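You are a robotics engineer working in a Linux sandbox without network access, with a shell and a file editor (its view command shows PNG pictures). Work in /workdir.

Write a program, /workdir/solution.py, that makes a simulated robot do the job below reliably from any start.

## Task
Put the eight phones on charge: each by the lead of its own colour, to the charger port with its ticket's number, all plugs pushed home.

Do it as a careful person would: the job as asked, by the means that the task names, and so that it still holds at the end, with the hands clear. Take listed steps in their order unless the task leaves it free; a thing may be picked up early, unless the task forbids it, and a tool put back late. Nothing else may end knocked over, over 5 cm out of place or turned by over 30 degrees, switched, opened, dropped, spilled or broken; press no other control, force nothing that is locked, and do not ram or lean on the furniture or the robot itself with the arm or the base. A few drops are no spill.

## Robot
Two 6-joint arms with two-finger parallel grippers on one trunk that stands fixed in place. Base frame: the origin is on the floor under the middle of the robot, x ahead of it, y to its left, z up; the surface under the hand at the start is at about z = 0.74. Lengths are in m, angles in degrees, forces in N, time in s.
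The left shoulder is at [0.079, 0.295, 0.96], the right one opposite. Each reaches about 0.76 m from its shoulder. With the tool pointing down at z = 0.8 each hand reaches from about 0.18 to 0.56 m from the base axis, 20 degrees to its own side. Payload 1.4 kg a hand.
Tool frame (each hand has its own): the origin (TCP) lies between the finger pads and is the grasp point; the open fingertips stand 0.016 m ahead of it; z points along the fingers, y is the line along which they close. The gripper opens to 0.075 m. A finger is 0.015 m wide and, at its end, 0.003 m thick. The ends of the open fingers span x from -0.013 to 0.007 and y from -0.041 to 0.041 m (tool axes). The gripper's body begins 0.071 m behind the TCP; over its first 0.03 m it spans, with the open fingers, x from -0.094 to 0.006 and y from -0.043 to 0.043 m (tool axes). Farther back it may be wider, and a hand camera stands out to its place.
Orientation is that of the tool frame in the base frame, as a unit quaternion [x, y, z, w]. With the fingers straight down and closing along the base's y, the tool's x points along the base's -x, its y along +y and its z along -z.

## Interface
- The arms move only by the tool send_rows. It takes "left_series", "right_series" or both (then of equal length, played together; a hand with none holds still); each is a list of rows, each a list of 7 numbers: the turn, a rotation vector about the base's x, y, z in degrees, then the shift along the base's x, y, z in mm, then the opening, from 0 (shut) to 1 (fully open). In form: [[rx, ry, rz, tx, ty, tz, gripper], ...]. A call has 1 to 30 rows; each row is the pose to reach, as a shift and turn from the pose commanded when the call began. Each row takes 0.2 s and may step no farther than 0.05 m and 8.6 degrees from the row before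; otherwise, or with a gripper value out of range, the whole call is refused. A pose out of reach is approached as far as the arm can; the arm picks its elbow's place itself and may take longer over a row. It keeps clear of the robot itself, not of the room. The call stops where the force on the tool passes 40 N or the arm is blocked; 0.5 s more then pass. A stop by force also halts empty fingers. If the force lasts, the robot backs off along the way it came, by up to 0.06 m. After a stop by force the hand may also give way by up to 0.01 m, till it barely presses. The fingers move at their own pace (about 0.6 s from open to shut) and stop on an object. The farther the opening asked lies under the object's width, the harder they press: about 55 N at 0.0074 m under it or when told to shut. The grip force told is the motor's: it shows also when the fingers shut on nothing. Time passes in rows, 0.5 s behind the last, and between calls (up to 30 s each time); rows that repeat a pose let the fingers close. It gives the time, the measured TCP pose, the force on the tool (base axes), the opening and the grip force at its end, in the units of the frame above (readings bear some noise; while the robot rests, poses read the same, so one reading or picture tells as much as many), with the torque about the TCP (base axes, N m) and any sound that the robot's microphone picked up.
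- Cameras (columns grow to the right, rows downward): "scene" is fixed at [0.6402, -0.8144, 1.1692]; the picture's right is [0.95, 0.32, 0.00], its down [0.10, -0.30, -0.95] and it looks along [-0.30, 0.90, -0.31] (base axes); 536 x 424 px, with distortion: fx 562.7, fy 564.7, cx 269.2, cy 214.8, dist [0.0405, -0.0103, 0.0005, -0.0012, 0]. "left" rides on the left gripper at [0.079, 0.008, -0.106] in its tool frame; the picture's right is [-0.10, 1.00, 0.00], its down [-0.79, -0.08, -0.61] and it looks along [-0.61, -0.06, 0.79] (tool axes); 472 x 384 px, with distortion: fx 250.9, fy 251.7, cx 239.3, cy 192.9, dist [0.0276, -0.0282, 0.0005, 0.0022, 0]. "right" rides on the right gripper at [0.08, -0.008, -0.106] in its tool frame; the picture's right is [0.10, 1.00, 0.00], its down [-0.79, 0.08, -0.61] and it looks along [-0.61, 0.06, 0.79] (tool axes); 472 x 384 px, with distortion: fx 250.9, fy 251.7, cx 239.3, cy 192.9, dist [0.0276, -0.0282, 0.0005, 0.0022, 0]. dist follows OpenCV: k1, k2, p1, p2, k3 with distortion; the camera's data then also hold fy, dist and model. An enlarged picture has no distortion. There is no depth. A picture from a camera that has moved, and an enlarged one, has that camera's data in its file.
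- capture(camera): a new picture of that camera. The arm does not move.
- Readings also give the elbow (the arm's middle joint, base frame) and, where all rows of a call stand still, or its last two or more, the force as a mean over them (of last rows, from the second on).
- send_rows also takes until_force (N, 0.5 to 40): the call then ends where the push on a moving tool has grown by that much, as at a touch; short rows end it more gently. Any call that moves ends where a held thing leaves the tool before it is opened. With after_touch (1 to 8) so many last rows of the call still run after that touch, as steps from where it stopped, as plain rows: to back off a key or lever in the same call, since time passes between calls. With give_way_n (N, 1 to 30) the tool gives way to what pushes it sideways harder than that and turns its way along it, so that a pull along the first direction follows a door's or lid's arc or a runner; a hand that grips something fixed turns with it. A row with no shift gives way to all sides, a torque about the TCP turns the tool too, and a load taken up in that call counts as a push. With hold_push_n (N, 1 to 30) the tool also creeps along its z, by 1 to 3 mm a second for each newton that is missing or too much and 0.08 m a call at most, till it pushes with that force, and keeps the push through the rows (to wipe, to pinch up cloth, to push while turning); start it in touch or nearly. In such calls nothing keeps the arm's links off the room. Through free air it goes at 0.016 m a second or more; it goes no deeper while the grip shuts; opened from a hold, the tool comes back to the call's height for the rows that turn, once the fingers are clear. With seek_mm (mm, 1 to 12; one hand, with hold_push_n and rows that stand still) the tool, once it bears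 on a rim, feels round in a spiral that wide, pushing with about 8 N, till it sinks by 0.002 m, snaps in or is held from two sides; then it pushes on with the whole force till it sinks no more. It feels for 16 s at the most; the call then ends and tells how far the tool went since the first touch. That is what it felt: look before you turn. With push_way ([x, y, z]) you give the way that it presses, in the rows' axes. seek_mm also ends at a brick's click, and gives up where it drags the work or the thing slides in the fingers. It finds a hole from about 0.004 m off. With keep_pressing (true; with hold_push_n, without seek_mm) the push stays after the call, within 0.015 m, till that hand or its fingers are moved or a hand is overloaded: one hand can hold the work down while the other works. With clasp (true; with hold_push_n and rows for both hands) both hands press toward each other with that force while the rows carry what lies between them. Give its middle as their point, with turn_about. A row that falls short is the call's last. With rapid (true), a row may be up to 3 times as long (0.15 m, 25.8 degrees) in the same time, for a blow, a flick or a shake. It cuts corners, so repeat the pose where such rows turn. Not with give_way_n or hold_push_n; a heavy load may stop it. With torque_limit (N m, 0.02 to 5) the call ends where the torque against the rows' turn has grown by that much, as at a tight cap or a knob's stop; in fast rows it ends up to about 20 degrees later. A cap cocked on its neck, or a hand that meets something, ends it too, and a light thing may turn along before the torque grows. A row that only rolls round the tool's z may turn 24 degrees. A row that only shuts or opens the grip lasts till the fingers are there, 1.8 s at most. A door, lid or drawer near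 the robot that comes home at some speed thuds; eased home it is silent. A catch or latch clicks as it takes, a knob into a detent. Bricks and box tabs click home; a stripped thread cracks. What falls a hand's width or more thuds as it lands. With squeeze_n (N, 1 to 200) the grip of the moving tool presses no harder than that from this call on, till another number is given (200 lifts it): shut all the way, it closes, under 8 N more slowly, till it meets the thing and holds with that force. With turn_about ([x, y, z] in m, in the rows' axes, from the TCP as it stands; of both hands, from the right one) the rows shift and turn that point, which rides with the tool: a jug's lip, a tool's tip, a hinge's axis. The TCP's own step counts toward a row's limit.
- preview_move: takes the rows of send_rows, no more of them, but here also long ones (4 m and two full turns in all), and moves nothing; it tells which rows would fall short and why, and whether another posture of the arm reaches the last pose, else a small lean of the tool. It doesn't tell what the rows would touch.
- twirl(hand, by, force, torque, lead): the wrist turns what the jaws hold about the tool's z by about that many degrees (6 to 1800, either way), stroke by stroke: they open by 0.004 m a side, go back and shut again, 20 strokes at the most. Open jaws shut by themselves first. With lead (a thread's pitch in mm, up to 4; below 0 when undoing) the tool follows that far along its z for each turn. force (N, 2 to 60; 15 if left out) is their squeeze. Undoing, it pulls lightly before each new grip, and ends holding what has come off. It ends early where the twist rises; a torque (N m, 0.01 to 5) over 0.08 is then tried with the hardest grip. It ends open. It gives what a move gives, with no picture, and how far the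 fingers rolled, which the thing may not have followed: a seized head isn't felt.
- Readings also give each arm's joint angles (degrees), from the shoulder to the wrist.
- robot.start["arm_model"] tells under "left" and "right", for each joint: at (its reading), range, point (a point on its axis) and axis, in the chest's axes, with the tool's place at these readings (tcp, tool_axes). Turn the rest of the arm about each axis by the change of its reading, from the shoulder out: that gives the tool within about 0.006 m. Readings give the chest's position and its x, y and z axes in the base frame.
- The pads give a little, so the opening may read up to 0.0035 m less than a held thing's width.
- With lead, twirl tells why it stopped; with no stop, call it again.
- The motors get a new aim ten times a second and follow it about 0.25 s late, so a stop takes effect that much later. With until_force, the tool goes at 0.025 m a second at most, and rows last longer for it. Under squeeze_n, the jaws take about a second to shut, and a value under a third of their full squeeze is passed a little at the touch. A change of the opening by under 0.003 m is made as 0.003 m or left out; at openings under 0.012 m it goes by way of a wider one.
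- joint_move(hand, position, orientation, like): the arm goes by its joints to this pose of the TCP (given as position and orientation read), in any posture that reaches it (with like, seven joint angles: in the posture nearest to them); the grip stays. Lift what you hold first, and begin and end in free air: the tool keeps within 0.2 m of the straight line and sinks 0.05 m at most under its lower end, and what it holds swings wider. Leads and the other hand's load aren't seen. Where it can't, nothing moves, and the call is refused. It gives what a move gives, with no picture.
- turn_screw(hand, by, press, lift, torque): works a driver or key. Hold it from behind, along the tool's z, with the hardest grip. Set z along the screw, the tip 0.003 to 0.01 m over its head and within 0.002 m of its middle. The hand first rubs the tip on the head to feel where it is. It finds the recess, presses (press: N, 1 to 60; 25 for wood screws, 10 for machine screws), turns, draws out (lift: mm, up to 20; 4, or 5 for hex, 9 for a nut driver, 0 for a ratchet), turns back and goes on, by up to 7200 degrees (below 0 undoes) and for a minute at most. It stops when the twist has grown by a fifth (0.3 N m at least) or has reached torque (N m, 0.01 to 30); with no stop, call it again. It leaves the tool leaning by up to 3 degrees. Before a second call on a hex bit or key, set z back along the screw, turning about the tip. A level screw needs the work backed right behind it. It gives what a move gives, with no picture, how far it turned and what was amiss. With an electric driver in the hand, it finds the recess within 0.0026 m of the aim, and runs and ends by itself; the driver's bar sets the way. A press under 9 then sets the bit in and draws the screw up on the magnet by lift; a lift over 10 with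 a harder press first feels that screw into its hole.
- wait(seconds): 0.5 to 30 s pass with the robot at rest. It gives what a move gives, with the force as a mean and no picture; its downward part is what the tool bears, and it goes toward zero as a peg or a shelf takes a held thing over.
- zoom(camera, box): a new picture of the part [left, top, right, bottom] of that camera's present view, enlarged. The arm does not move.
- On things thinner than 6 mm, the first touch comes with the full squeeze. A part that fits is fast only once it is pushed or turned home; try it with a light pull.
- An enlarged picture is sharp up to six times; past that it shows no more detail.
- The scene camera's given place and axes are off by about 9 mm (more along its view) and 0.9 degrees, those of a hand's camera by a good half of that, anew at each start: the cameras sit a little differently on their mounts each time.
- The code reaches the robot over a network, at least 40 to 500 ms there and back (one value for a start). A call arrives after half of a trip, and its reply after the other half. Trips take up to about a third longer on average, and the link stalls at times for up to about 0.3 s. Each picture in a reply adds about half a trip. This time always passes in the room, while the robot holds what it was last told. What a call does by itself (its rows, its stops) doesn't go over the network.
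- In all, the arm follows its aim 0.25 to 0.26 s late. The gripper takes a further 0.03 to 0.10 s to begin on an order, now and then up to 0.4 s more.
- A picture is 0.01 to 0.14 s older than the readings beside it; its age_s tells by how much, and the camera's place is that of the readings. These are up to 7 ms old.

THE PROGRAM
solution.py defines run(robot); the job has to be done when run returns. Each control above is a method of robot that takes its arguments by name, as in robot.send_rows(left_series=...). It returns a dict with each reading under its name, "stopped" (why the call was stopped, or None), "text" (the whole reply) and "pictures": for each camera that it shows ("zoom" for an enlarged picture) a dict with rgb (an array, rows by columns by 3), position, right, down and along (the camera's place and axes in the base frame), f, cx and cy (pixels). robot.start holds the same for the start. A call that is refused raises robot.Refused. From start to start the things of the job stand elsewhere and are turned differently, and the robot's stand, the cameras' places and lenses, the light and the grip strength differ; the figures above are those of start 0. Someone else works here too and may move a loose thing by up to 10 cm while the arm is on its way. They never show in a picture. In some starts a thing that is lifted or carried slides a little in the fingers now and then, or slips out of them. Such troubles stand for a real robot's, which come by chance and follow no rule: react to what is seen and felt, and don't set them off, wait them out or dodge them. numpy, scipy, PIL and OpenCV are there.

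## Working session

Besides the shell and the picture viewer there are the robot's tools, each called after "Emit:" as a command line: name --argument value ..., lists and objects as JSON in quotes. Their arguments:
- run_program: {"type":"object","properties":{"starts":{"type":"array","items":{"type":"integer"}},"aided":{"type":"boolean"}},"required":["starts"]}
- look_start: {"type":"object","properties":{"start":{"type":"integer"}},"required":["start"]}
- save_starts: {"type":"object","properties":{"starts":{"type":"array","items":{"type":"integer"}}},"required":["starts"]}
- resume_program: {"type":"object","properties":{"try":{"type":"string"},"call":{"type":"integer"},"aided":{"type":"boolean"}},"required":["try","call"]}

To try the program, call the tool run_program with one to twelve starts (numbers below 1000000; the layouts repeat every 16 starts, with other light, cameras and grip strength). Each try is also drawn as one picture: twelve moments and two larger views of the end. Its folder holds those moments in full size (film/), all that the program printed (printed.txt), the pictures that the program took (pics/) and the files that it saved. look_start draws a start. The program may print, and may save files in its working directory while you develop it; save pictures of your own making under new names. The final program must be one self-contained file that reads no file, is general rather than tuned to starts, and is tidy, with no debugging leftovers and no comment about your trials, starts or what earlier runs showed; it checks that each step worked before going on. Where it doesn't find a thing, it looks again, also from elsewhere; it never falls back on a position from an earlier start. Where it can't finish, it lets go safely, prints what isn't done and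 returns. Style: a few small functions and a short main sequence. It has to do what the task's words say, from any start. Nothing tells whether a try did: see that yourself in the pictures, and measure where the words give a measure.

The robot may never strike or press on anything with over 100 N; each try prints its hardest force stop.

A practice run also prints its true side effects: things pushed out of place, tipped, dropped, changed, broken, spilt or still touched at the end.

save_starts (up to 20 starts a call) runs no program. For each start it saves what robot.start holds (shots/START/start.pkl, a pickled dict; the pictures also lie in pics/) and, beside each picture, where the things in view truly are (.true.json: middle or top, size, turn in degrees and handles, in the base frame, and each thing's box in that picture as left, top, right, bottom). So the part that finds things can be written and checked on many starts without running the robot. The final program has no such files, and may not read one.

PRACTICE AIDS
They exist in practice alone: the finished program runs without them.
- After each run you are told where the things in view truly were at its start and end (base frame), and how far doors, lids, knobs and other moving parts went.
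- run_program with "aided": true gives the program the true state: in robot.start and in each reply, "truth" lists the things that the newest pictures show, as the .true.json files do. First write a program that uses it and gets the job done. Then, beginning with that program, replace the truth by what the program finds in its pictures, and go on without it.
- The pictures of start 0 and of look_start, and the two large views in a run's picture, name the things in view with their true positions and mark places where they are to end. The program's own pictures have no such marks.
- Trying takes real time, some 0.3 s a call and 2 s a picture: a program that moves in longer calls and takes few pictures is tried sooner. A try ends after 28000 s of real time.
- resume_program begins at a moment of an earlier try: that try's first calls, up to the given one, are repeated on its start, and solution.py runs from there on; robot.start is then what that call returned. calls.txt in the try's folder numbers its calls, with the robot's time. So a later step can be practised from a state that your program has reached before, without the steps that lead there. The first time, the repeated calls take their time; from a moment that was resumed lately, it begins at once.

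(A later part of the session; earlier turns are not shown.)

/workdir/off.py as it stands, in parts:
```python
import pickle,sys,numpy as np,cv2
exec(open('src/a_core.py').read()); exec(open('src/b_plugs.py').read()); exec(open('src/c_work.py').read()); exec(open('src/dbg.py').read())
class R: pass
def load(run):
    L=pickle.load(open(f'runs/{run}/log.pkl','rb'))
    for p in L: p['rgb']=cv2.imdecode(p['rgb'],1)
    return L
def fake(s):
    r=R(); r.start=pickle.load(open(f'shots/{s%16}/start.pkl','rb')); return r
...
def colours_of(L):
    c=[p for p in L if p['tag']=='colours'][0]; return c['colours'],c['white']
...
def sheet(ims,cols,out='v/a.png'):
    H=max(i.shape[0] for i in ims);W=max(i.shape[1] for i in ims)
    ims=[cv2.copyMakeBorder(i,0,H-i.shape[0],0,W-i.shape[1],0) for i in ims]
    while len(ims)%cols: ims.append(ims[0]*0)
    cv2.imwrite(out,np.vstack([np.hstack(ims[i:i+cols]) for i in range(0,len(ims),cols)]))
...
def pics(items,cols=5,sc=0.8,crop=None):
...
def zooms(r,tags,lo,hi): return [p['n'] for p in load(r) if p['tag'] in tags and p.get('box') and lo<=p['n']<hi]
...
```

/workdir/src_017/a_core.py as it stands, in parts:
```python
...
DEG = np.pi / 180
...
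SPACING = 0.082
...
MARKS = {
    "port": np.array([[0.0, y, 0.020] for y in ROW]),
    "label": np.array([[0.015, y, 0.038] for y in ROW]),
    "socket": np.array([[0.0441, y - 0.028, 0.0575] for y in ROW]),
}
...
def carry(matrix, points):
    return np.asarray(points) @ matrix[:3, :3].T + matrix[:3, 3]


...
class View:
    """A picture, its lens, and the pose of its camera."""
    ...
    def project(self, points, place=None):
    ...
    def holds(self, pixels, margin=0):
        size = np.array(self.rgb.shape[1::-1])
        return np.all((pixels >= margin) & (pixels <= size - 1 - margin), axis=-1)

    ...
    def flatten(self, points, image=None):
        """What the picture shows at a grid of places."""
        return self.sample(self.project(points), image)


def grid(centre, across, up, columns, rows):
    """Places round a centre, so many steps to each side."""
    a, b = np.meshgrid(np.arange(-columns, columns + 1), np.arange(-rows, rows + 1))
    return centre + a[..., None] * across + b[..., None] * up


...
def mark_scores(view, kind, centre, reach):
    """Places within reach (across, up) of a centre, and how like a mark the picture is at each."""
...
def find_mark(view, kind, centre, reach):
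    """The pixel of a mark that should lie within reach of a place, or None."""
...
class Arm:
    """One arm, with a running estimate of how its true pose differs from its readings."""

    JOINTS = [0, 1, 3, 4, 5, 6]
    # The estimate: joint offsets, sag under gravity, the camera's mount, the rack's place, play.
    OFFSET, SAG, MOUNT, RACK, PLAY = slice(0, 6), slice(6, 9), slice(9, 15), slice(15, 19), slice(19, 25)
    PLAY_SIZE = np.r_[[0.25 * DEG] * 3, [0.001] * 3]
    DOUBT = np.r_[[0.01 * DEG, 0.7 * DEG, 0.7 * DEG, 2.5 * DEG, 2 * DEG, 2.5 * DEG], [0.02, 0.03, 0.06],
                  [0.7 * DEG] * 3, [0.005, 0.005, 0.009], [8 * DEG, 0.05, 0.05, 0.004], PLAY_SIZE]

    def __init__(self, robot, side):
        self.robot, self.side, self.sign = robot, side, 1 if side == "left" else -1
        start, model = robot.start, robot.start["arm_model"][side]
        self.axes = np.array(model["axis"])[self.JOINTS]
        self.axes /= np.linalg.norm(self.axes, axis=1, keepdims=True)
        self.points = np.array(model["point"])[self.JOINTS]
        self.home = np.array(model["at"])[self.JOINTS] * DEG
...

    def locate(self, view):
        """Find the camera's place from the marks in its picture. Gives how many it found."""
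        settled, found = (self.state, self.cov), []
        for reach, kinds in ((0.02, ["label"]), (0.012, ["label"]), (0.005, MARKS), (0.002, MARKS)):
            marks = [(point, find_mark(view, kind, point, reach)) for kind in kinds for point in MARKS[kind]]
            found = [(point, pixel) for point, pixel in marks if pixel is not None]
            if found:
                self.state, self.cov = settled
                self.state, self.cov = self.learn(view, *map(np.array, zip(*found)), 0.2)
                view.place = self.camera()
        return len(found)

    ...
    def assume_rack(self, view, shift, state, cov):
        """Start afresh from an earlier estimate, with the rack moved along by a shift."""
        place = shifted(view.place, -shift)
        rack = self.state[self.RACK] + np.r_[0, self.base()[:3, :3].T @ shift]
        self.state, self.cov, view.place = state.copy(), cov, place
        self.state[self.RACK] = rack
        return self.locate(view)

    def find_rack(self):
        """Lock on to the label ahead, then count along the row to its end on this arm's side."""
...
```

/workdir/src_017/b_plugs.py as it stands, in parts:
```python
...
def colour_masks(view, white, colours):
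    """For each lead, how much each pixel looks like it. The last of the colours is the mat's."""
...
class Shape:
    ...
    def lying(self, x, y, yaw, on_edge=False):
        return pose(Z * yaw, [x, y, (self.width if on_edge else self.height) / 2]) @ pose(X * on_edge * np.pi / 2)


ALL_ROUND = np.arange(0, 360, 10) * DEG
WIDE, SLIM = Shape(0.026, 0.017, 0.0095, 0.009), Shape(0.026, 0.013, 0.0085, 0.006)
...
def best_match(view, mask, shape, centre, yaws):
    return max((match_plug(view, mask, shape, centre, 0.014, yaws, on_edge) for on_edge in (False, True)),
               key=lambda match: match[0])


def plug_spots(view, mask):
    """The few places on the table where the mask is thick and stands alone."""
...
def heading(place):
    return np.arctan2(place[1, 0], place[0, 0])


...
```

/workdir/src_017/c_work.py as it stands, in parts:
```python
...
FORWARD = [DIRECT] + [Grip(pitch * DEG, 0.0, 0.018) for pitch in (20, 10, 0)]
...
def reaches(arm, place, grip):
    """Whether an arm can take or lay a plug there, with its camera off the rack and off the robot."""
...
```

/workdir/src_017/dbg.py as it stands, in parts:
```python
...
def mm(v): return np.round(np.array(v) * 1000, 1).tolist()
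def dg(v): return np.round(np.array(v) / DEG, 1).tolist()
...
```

View /workdir/v/a.png

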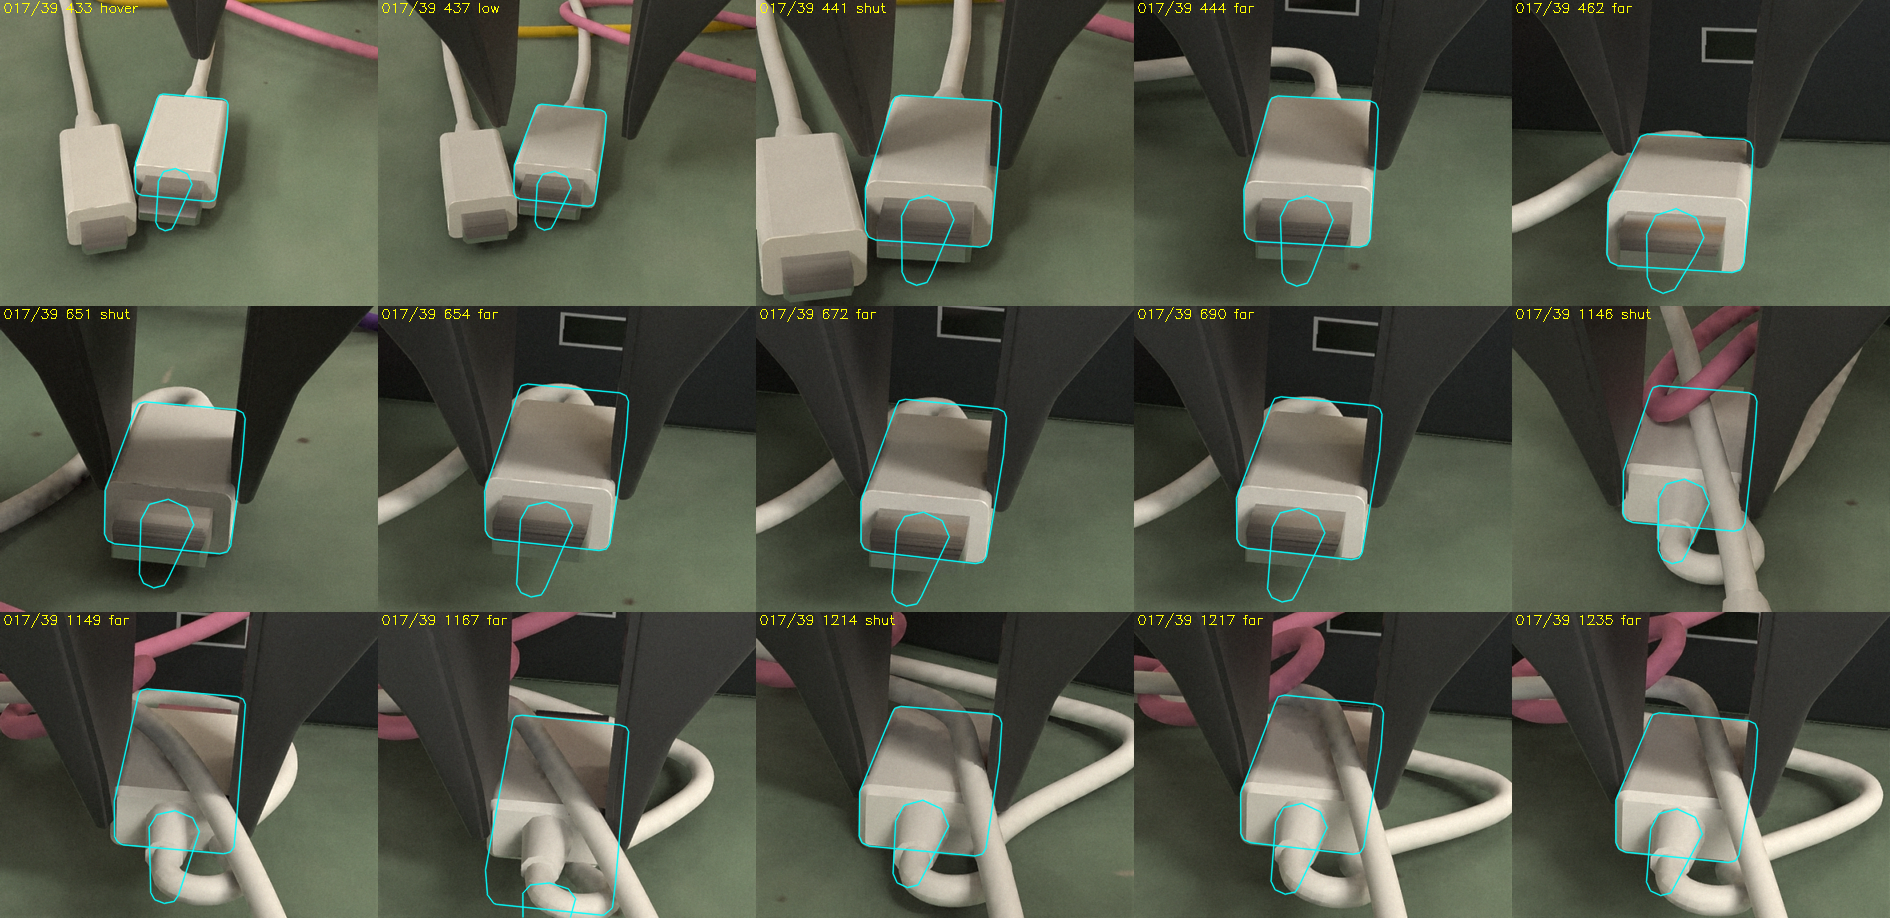

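```bash
cd /workdir; python3 -c "
from off import *
r='017_start40'
L=load(r)
ns=[p['n'] for p in L if p['tag']=='table' and not p.get('box') and 358<p['n']<380][:2]+zooms(r,('hover','low'),358,389)+zooms(r,('shut','far'),567,596)+zooms(r,('far',),596,640)
pics([(r,ns),('017_start39',[863,886]+zooms('017_start39',('check',),859,880)),('017_start33',zooms('017_start33',('check',),521,539))],5,0.75)"; awk '/checkpoint 358/,/checkpoint 389/' runs/017_start40/notes.txt | cut -c1-110; awk '/checkpoint 567/,/checkpoint 596/' runs/017_start40/notes.txt | cut -c1-110|tail -13
```

```text
== checkpoint 358 next
PLUG purple slim 0 t 651.9 False purS 0.0
 search 0.85 [0.0, 0.0, -10.0] [-121.2, -229.5, 4.2]
PLUG orange slim 0 t 657.4 False oraS 0.0
 search 0.87 [0.0, 0.0, -70.0] [-105.6, -387.9, 4.2]
 grip right 30 0 0.019
  see hover 0.97 [0.5, 0.4, -66.8] [-103.1, -389.0, 4.1] moved [1.8, -1.3, -0.0]
  see low 0.95 [-0.3, 1.1, -67.1] [-103.4, -388.4, 4.1] moved [-0.3, 0.5, -0.0]
  down [0.1, 0.5, 0.2] [0.3, -0.3, -0.2] True
  width 0.0 45.0
== checkpoint 373 next
PLUG orange slim 1 t 675.9 False oraS 0.3
 search 0.88 [0.0, 0.0, -70.0] [-109.6, -390.8, 4.2]
  see check 1.0 [-0.0, 0.7, -69.1] [-109.6, -391.7, 4.1] moved [-0.2, -1.0, -0.0]
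PLUG purple slim 0 t 682.5 False purS 0.0
 search 0.88 [0.0, 0.0, -10.0] [-121.2, -229.7, 4.2]
BACK oraS False
 grip right 30 0 0.019
  see hover 0.98 [-0.2, 0.9, -69.4] [-107.9, -392.8, 4.1] moved [1.6, -1.2, -0.0]
  see low 0.91 [-0.2, 1.3, -69.5] [-107.6, -392.7, 4.1] moved [0.3, 0.1, 0.0]
  down [0.0, -0.1, 0.1] [-0.6, -0.4, -0.2] True
  width 0.0 44.3
== checkpoint 389 next
  width 0.0117 57.6
  held 0.84 [-14.5, 0.5, -0.3] [0.3, 7.3, -2.5] tip [-25.4, 0.3, -7.3]
  held 0.8 [-0.1, -0.6, -0.1] [-0.0, -0.1, 0.1] tip [-25.5, 0.4, -7.2]
  near [0.1, -0.3, -0.5] [-18.1, -2.4, -0.9]
  near [-0.3, 0.2, -0.1] [-8.9, 0.7, 0.6]
  push 0 [-8.1, -0.4, -1.3] [-1.5, 1.5, 0.6] False
  push 2 [-2.1, 0.1, 3.1] [-1.1, 0.7, -0.6] False
  push 5 [6.7, -0.2, 11.0] [0.1, 0.5, 0.0] False
  pulled [-36.5, -1.1, -1.9] [ 0.3 -0.3 -0.1]
  held 0.67 [0.4, -4.1, -0.1] [4.3, -0.4, 0.6] tip [-30.3, 0.6, -5.7]
 putdown [0.0, 0.0, -15.0] [-47.4, 76.6, 4.2] 0
 TROUBLE it sits badly in the fingers
== checkpoint 596 next
```

View /workdir/v/a.png

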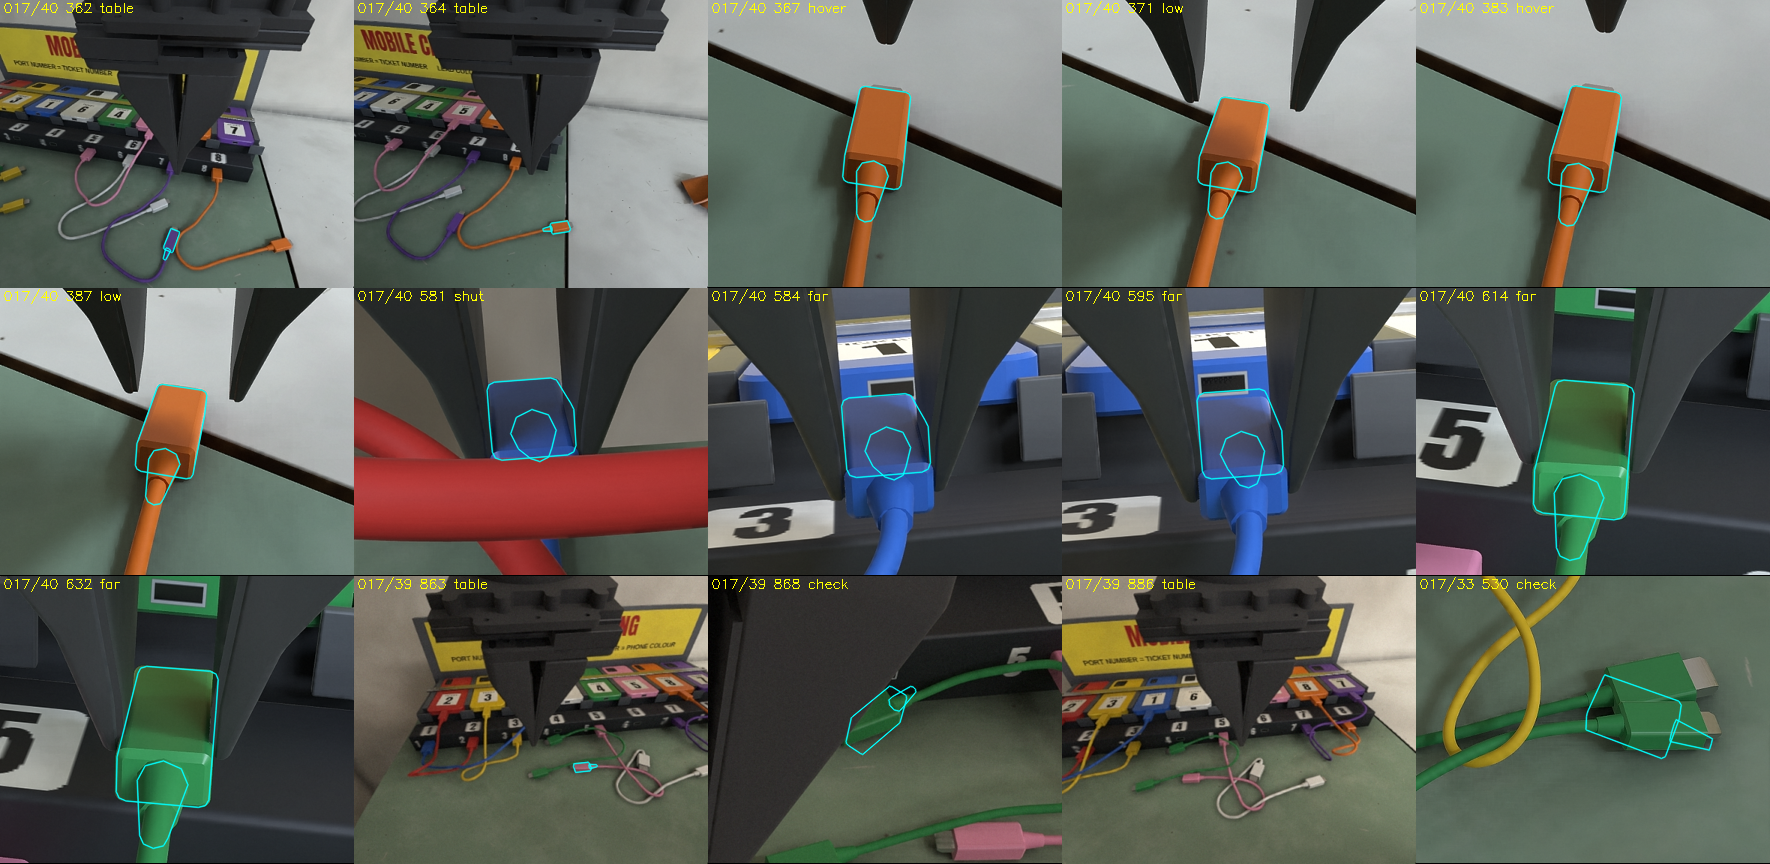

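```bash
cd /workdir; cat > t2.py <<'E'
from t import *
ims=[]
for r,n in (('017_start33',525),('017_start33',532),('017_start39',886),('017_start39',878)):
    L=load(r); C,W=colours_of(L); p=[p for p in L if p.get('n')==n][0]; v=View(p,p['place']); m=colour_masks(v,W[p['side']],C)[4]
    sp=plug_spots(v,m); print(n,[mm(s[:2]) for s in sp])
    for s in sp:
        print('   ',[(round(float(sc),2),mm(carry(P,-X*.013)[:2]),round(heading(P)/DEG),round(P[2,2])) for sc,P in (best_match(v,m,sh,s,ALL_ROUND) for sh in(WIDE,SLIM))])
    g=grid(np.array([-0.07,0.07,0.0045]),-Y*0.00033,-X*0.00033,230,200)
    ims+=[v.flatten(g)[...,::-1].astype(np.uint8),cv2.cvtColor(np.uint8(v.flatten(g,m)*255),cv2.COLOR_GRAY2BGR)]
sheet(ims,4)
E
python3 t2.py
```

```text
525 [[-101.0, 144.7], [-105.0, 168.7], [-121.0, 241.7], [-141.0, 222.7]]
    [(0.58, [-101.0, 136.7], 90, 1), (0.67, [-101.0, 137.7], 90, 1)]
    [(0.43, [-110.0, 182.7], 110, 1), (0.49, [-109.0, 182.7], 110, 1)]
    [(0.31, [-135.0, 231.7], 90, 1), (0.34, [-130.0, 239.7], 160, 1)]
    [(0.33, [-136.0, 232.7], 90, 1), (0.36, [-138.0, 231.7], 100, 1)]
532 [[-101.0, 146.0], [-110.0, 187.0]]
    [(0.56, [-101.0, 132.0], 80, 1), (0.63, [-102.0, 143.0], 100, 1)]
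    [(0.47, [-111.0, 189.0], 110, 1), (0.54, [-110.0, 190.0], 110, 1)]
886 [[-83.0, 93.8], [-13.0, -58.2], [-71.0, 41.8], [-66.0, -27.2]]
    [(0.83, [-82.0, 88.8], 100, 1), (0.9, [-82.0, 88.8], 100, 1)]
    [(0.42, [-18.0, -60.2], 10, 1), (0.5, [-18.0, -59.2], 10, 1)]
    [(0.35, [-69.0, 49.8], -60, 1), (0.42, [-76.0, 55.8], -80, 1)]
    [(0.35, [-63.0, -27.2], -80, 1), (0.43, [-69.0, -27.2], -100, 1)]
878 [[-84.0, 92.5], [-17.0, -59.5], [-66.0, -3.5], [-67.0, -32.5]]
    [(0.84, [-83.0, 87.5], 100, 1), (0.88, [-83.0, 87.5], 100, 1)]
    [(0.4, [-31.0, -60.5], -160, 0), (0.48, [-21.0, -59.5], 10, 1)]
    [(0.34, [-64.0, -10.5], 80, 1), (0.42, [-64.0, -10.5], 80, 1)]
    [(0.36, [-70.0, -27.5], -100, 1), (0.44, [-69.0, -27.5], -100, 1)]
```

View /workdir/v/a.png

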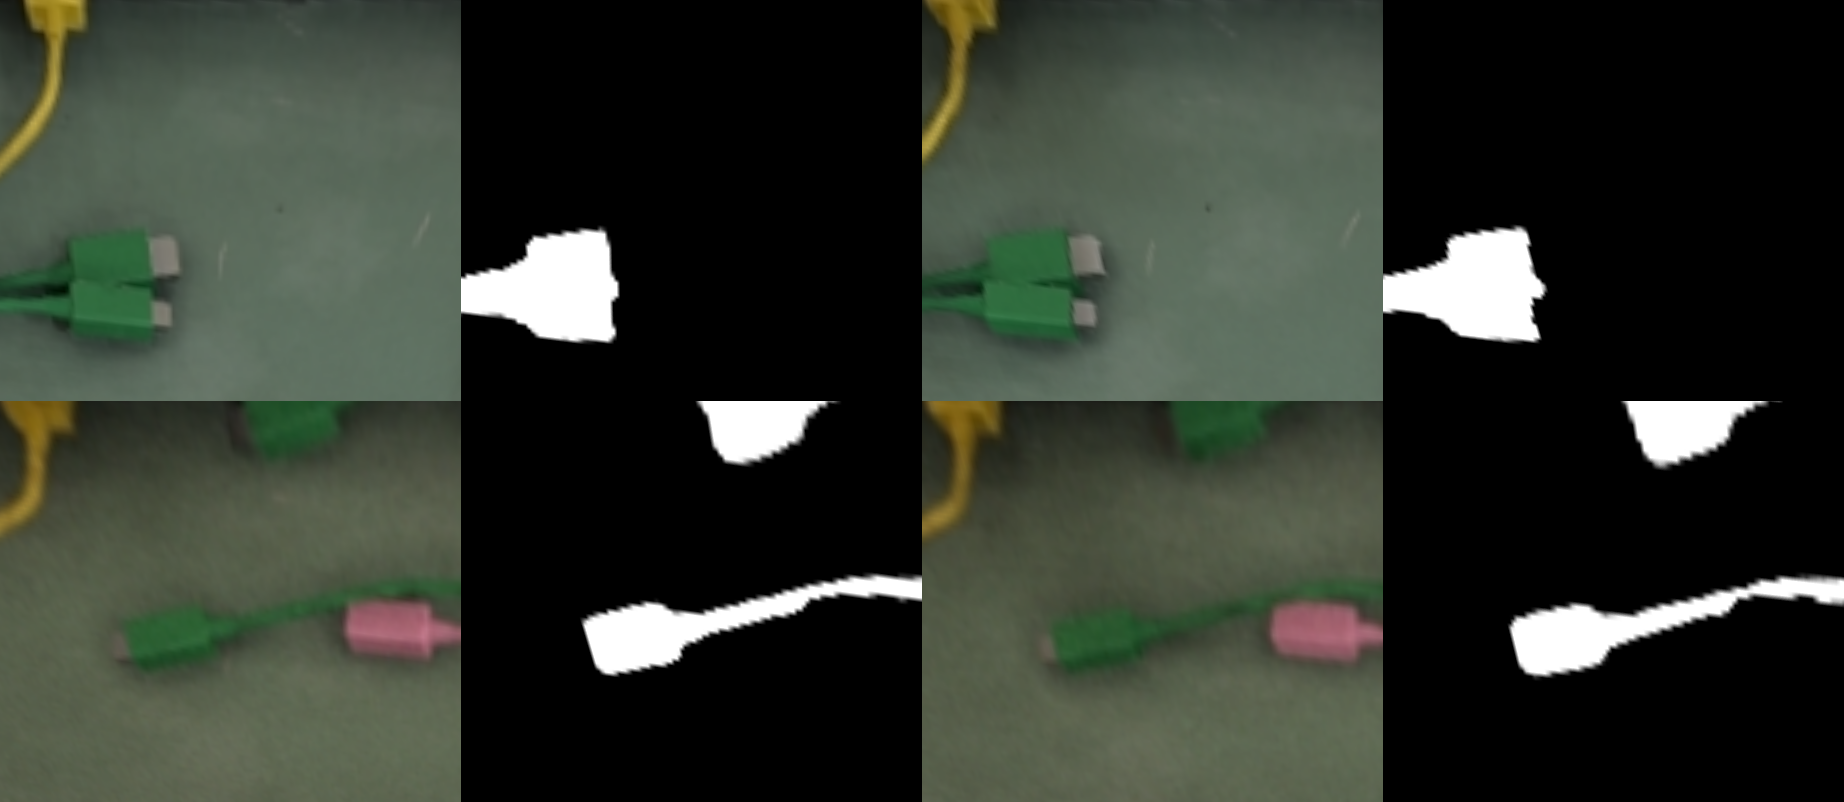

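```bash
cd /workdir; cat > t2.py <<'E'
from t import *
r='017_start39'; L=load(r); rob=fake(39)
arms=[Arm(rob,s) for s in('left','right')]
for a in arms:
    p=[p for p in L if p['side']==a.side and 'state' in p][-1]; a.state=p['state'].copy()
print(arms[0].state[15:19].round(3), dg(arms[0].limits))
for g in FORWARD:
    print(round(g.pitch/DEG),[ '/'.join(str(min([x for x in range(-200,-20,10) if reaches(a,WIDE.lying(x/1000+.013,y,0),g)],default='-')) for a in arms) for y in (0.3,0.2,0.1,0,-0.1,-0.2,-0.3,-0.4)])
for g in (FORWARD[0],FORWARD[3]):
  for y in (0.25,0.05,-0.15,-0.3):
    print(round(g.pitch/DEG),y,[''.join('#' if reaches(a,WIDE.lying(-0.08,y,h*DEG),g) else '.' for h in range(-180,181,15)) for a in arms])
E
python3 t2.py
```

```text
[0.001 0.482 0.087 0.738] [[-148.0, 173.0], [-88.0, 118.0], [2.0, 175.0], [-88.0, 88.0], [2.0, 178.0], [-118.0, 118.0]]
30 ['-130/-', '-130/-', '-130/-', '-140/-130', '-140/-130', '-140/-130', '-/-130', '-/-130']
20 ['-150/-', '-150/-', '-150/-', '-150/-150', '-150/-150', '-150/-150', '-/-150', '-/-150']
10 ['-170/-', '-170/-', '-170/-', '-170/-160', '-170/-160', '-170/-160', '-/-160', '-/-160']
0 ['-190/-', '-190/-', '-190/-', '-190/-190', '-190/-180', '-190/-180', '-/-180', '-/-180']
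30 0.25 ['......##############.....', '.........................']
30 0.05 ['.....#############.......', '...........#########.....']
30 -0.15 ['.....##########..........', '........############.....']
30 -0.3 ['........##...............', '.......#############.....']
0 0.25 ['.....################....', '.........................']
0 0.05 ['...################......', '.........................']
0 -0.15 ['..###.........###........', '.......################..']
0 -0.3 ['.........................', '.....################....']
```

```bash
cd /workdir; python3 - <<'E'
s=open('src/a_core.py').read()
s=s.replace('''    def locate(self, view):
        """Find the camera's place from the marks in its picture. Gives how many it found."""
        settled, found = (self.state, self.cov), []
        for reach, kinds in ((0.02, ["label"]), (0.012, ["label"]), (0.005, MARKS), (0.002, MARKS)):''','''    def locate(self, view, doubts=(0.02,)):
        """Find the camera's place from the marks in its picture. Gives how many it found."""
        settled, found = (self.state, self.cov), []
        for reach, kinds in [(doubt, ["label"]) for doubt in (*doubts, 0.012)] + [(0.005, MARKS), (0.002, MARKS)]:''')
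s=s.replace("        return self.locate(view)\n\n    def find_rack","        return self.locate(view, (0.038, 0.025))\n\n    def find_rack")
s=s.replace("0.7 * DEG, 0.7 * DEG, 2.5 * DEG, 2 * DEG, 2.5 * DEG]","0.7 * DEG, 0.7 * DEG, 3.5 * DEG, 2 * DEG, 3.5 * DEG]").replace("[8 * DEG, 0.05, 0.05, 0.004]","[4 * DEG, 0.05, 0.05, 0.004]")
open('src/a_core.py','w').write(s)
E
cat > t2.py <<'E'
from off import *
import glob
for r in ['017_start38','017_start39','017_start34','016_start17','016_start20','017_start40']:
  L=load(r); rob=fake(int(r[9:]))
  for p in [p for p in L if p.get('side') and not p.get('box') and 'state' in p and not p['state'][:6].any()][:7]:
        a=Arm(rob,p['side']); a.joints=p['joints']; a.state=p['state'].copy(); state,cov=a.state.copy(),a.cov
        view=View(p,p['place']); end, outward = MARKS["label"][0 if a.sign > 0 else -1], a.sign * SPACING * Y
        ahead = np.r_[view.place[:2, 3] + [0.32, -a.sign*0.03], end[2]]
        spots, scores = mark_scores(view, "label", ahead, (0.08, 0.16))
        shifts = spots[np.unravel_index(scores.argmax(), scores.shape)] - MARKS["label"]
        n=a.assume_rack(view, min(shifts, key=np.linalg.norm), state, cov)
        last = max(n for n in range(-7, 8) if n == -7 or find_mark(view, "label", end + n * outward, 0.008) is not None)
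        h=view.holds(view.project(end + (last + 1) * outward), 12)
        n2=a.assume_rack(view, last * outward, state, cov)
        print(r,p['side'],p['n'],n,last,h,n2,dg(a.state[3:6]),dg(a.state[15]),mm(a.state[16:19]))
E
python3 t2.py
```

```text
017_start38 left 3 7 0 True 7 [1.2, 0.5, -1.1] -0.0 [521.7, 94.9, 740.5]
017_start38 left 5 9 0 True 9 [-0.6, 0.4, -0.9] -0.1 [532.8, 95.5, 744.5]
017_start38 right 13 12 0 True 13 [3.9, 2.2, -4.2] -1.0 [512.8, 85.3, 741.8]
017_start38 right 15 9 0 True 9 [3.3, 2.6, -4.3] -0.9 [518.1, 85.1, 743.8]
017_start38 right 17 11 0 True 11 [4.3, 2.2, -4.0] -1.2 [511.1, 83.4, 741.8]
017_start38 right 19 1 0 True 1 [0.0, -0.0, -0.0] 0.0 [561.0, 111.8, 740.0]
017_start38 right 21 10 0 True 10 [3.6, 2.6, -4.0] -1.2 [516.8, 84.0, 743.7]
017_start39 left 3 17 0 True 17 [-2.8, -0.5, 1.3] -0.2 [483.8, 85.1, 735.7]
017_start39 right 11 19 0 True 19 [-0.4, 1.2, -1.2] 1.0 [464.6, 93.6, 739.4]
017_start34 left 3 16 0 True 16 [0.0, 0.6, -0.8] -1.1 [515.7, 89.0, 742.9]
017_start34 right 11 8 0 True 8 [-1.1, -0.2, 1.1] 1.1 [520.3, 94.3, 740.7]
016_start17 left 3 21 0 True 21 [0.7, -0.3, 0.4] 0.2 [503.5, 88.2, 738.9]
016_start17 right 9 16 0 True 16 [0.8, 0.6, -0.9] 0.7 [508.0, 86.1, 741.7]
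016_start20 left 3 18 0 True 18 [-1.1, -0.2, 0.6] -0.4 [478.9, 82.5, 739.6]
016_start20 right 9 21 0 True 21 [-1.5, 1.2, -1.5] -3.0 [497.2, 77.6, 740.6]
017_start40 left 3 19 0 True 19 [-0.2, 0.2, -1.3] 3.1 [479.7, 101.0, 740.3]
017_start40 right 11 19 0 True 19 [1.6, 0.8, -1.8] -0.6 [454.1, 80.1, 739.8]
```

```bash
cd /workdir; cat > t2.py <<'E'
from off import *
import glob
res=[]
for r in sorted(glob.glob('runs/01[467]_*')):
  r=r[5:]; L=load(r); rob=fake(int(r[9:]))
  for p in [p for p in L if p.get('side') and not p.get('box') and 'state' in p and not p['state'][:6].any()][:7]:
        a=Arm(rob,p['side']); a.joints=p['joints']; a.state=p['state'].copy(); state,cov=a.state.copy(),a.cov
        view=View(p,p['place']); end, outward = MARKS["label"][0 if a.sign > 0 else -1], a.sign * SPACING * Y
        ahead = np.r_[view.place[:2, 3] + [0.32, -a.sign*0.03], end[2]]
        spots, scores = mark_scores(view, "label", ahead, (0.08, 0.16))
        shifts = spots[np.unravel_index(scores.argmax(), scores.shape)] - MARKS["label"]
        n=a.assume_rack(view, min(shifts, key=np.linalg.norm), state, cov)
        if n<5: continue
        last = max(n for n in range(-7, 8) if n == -7 or find_mark(view, "label", end + n * outward, 0.008) is not None)
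        res.append([n]+[mark_scores(view,'label',end+(last+k)*outward,(.008,.008))[1].max() for k in (0,1,2)]+[a.state[17]])
res=np.array(res); print(len(res),res.min(0).round(2),res.max(0).round(2),np.sort(res[:,1])[:6].round(2),np.sort(res[:,2])[-6:].round(2))
E
python3 t2.py
```

```text
45 [ 7.    0.93 -0.01  0.    0.06] [22.    0.98  0.47  0.48  0.14] [0.93 0.93 0.93 0.94 0.94 0.94] [0.43 0.44 0.44 0.44 0.44 0.47]
```

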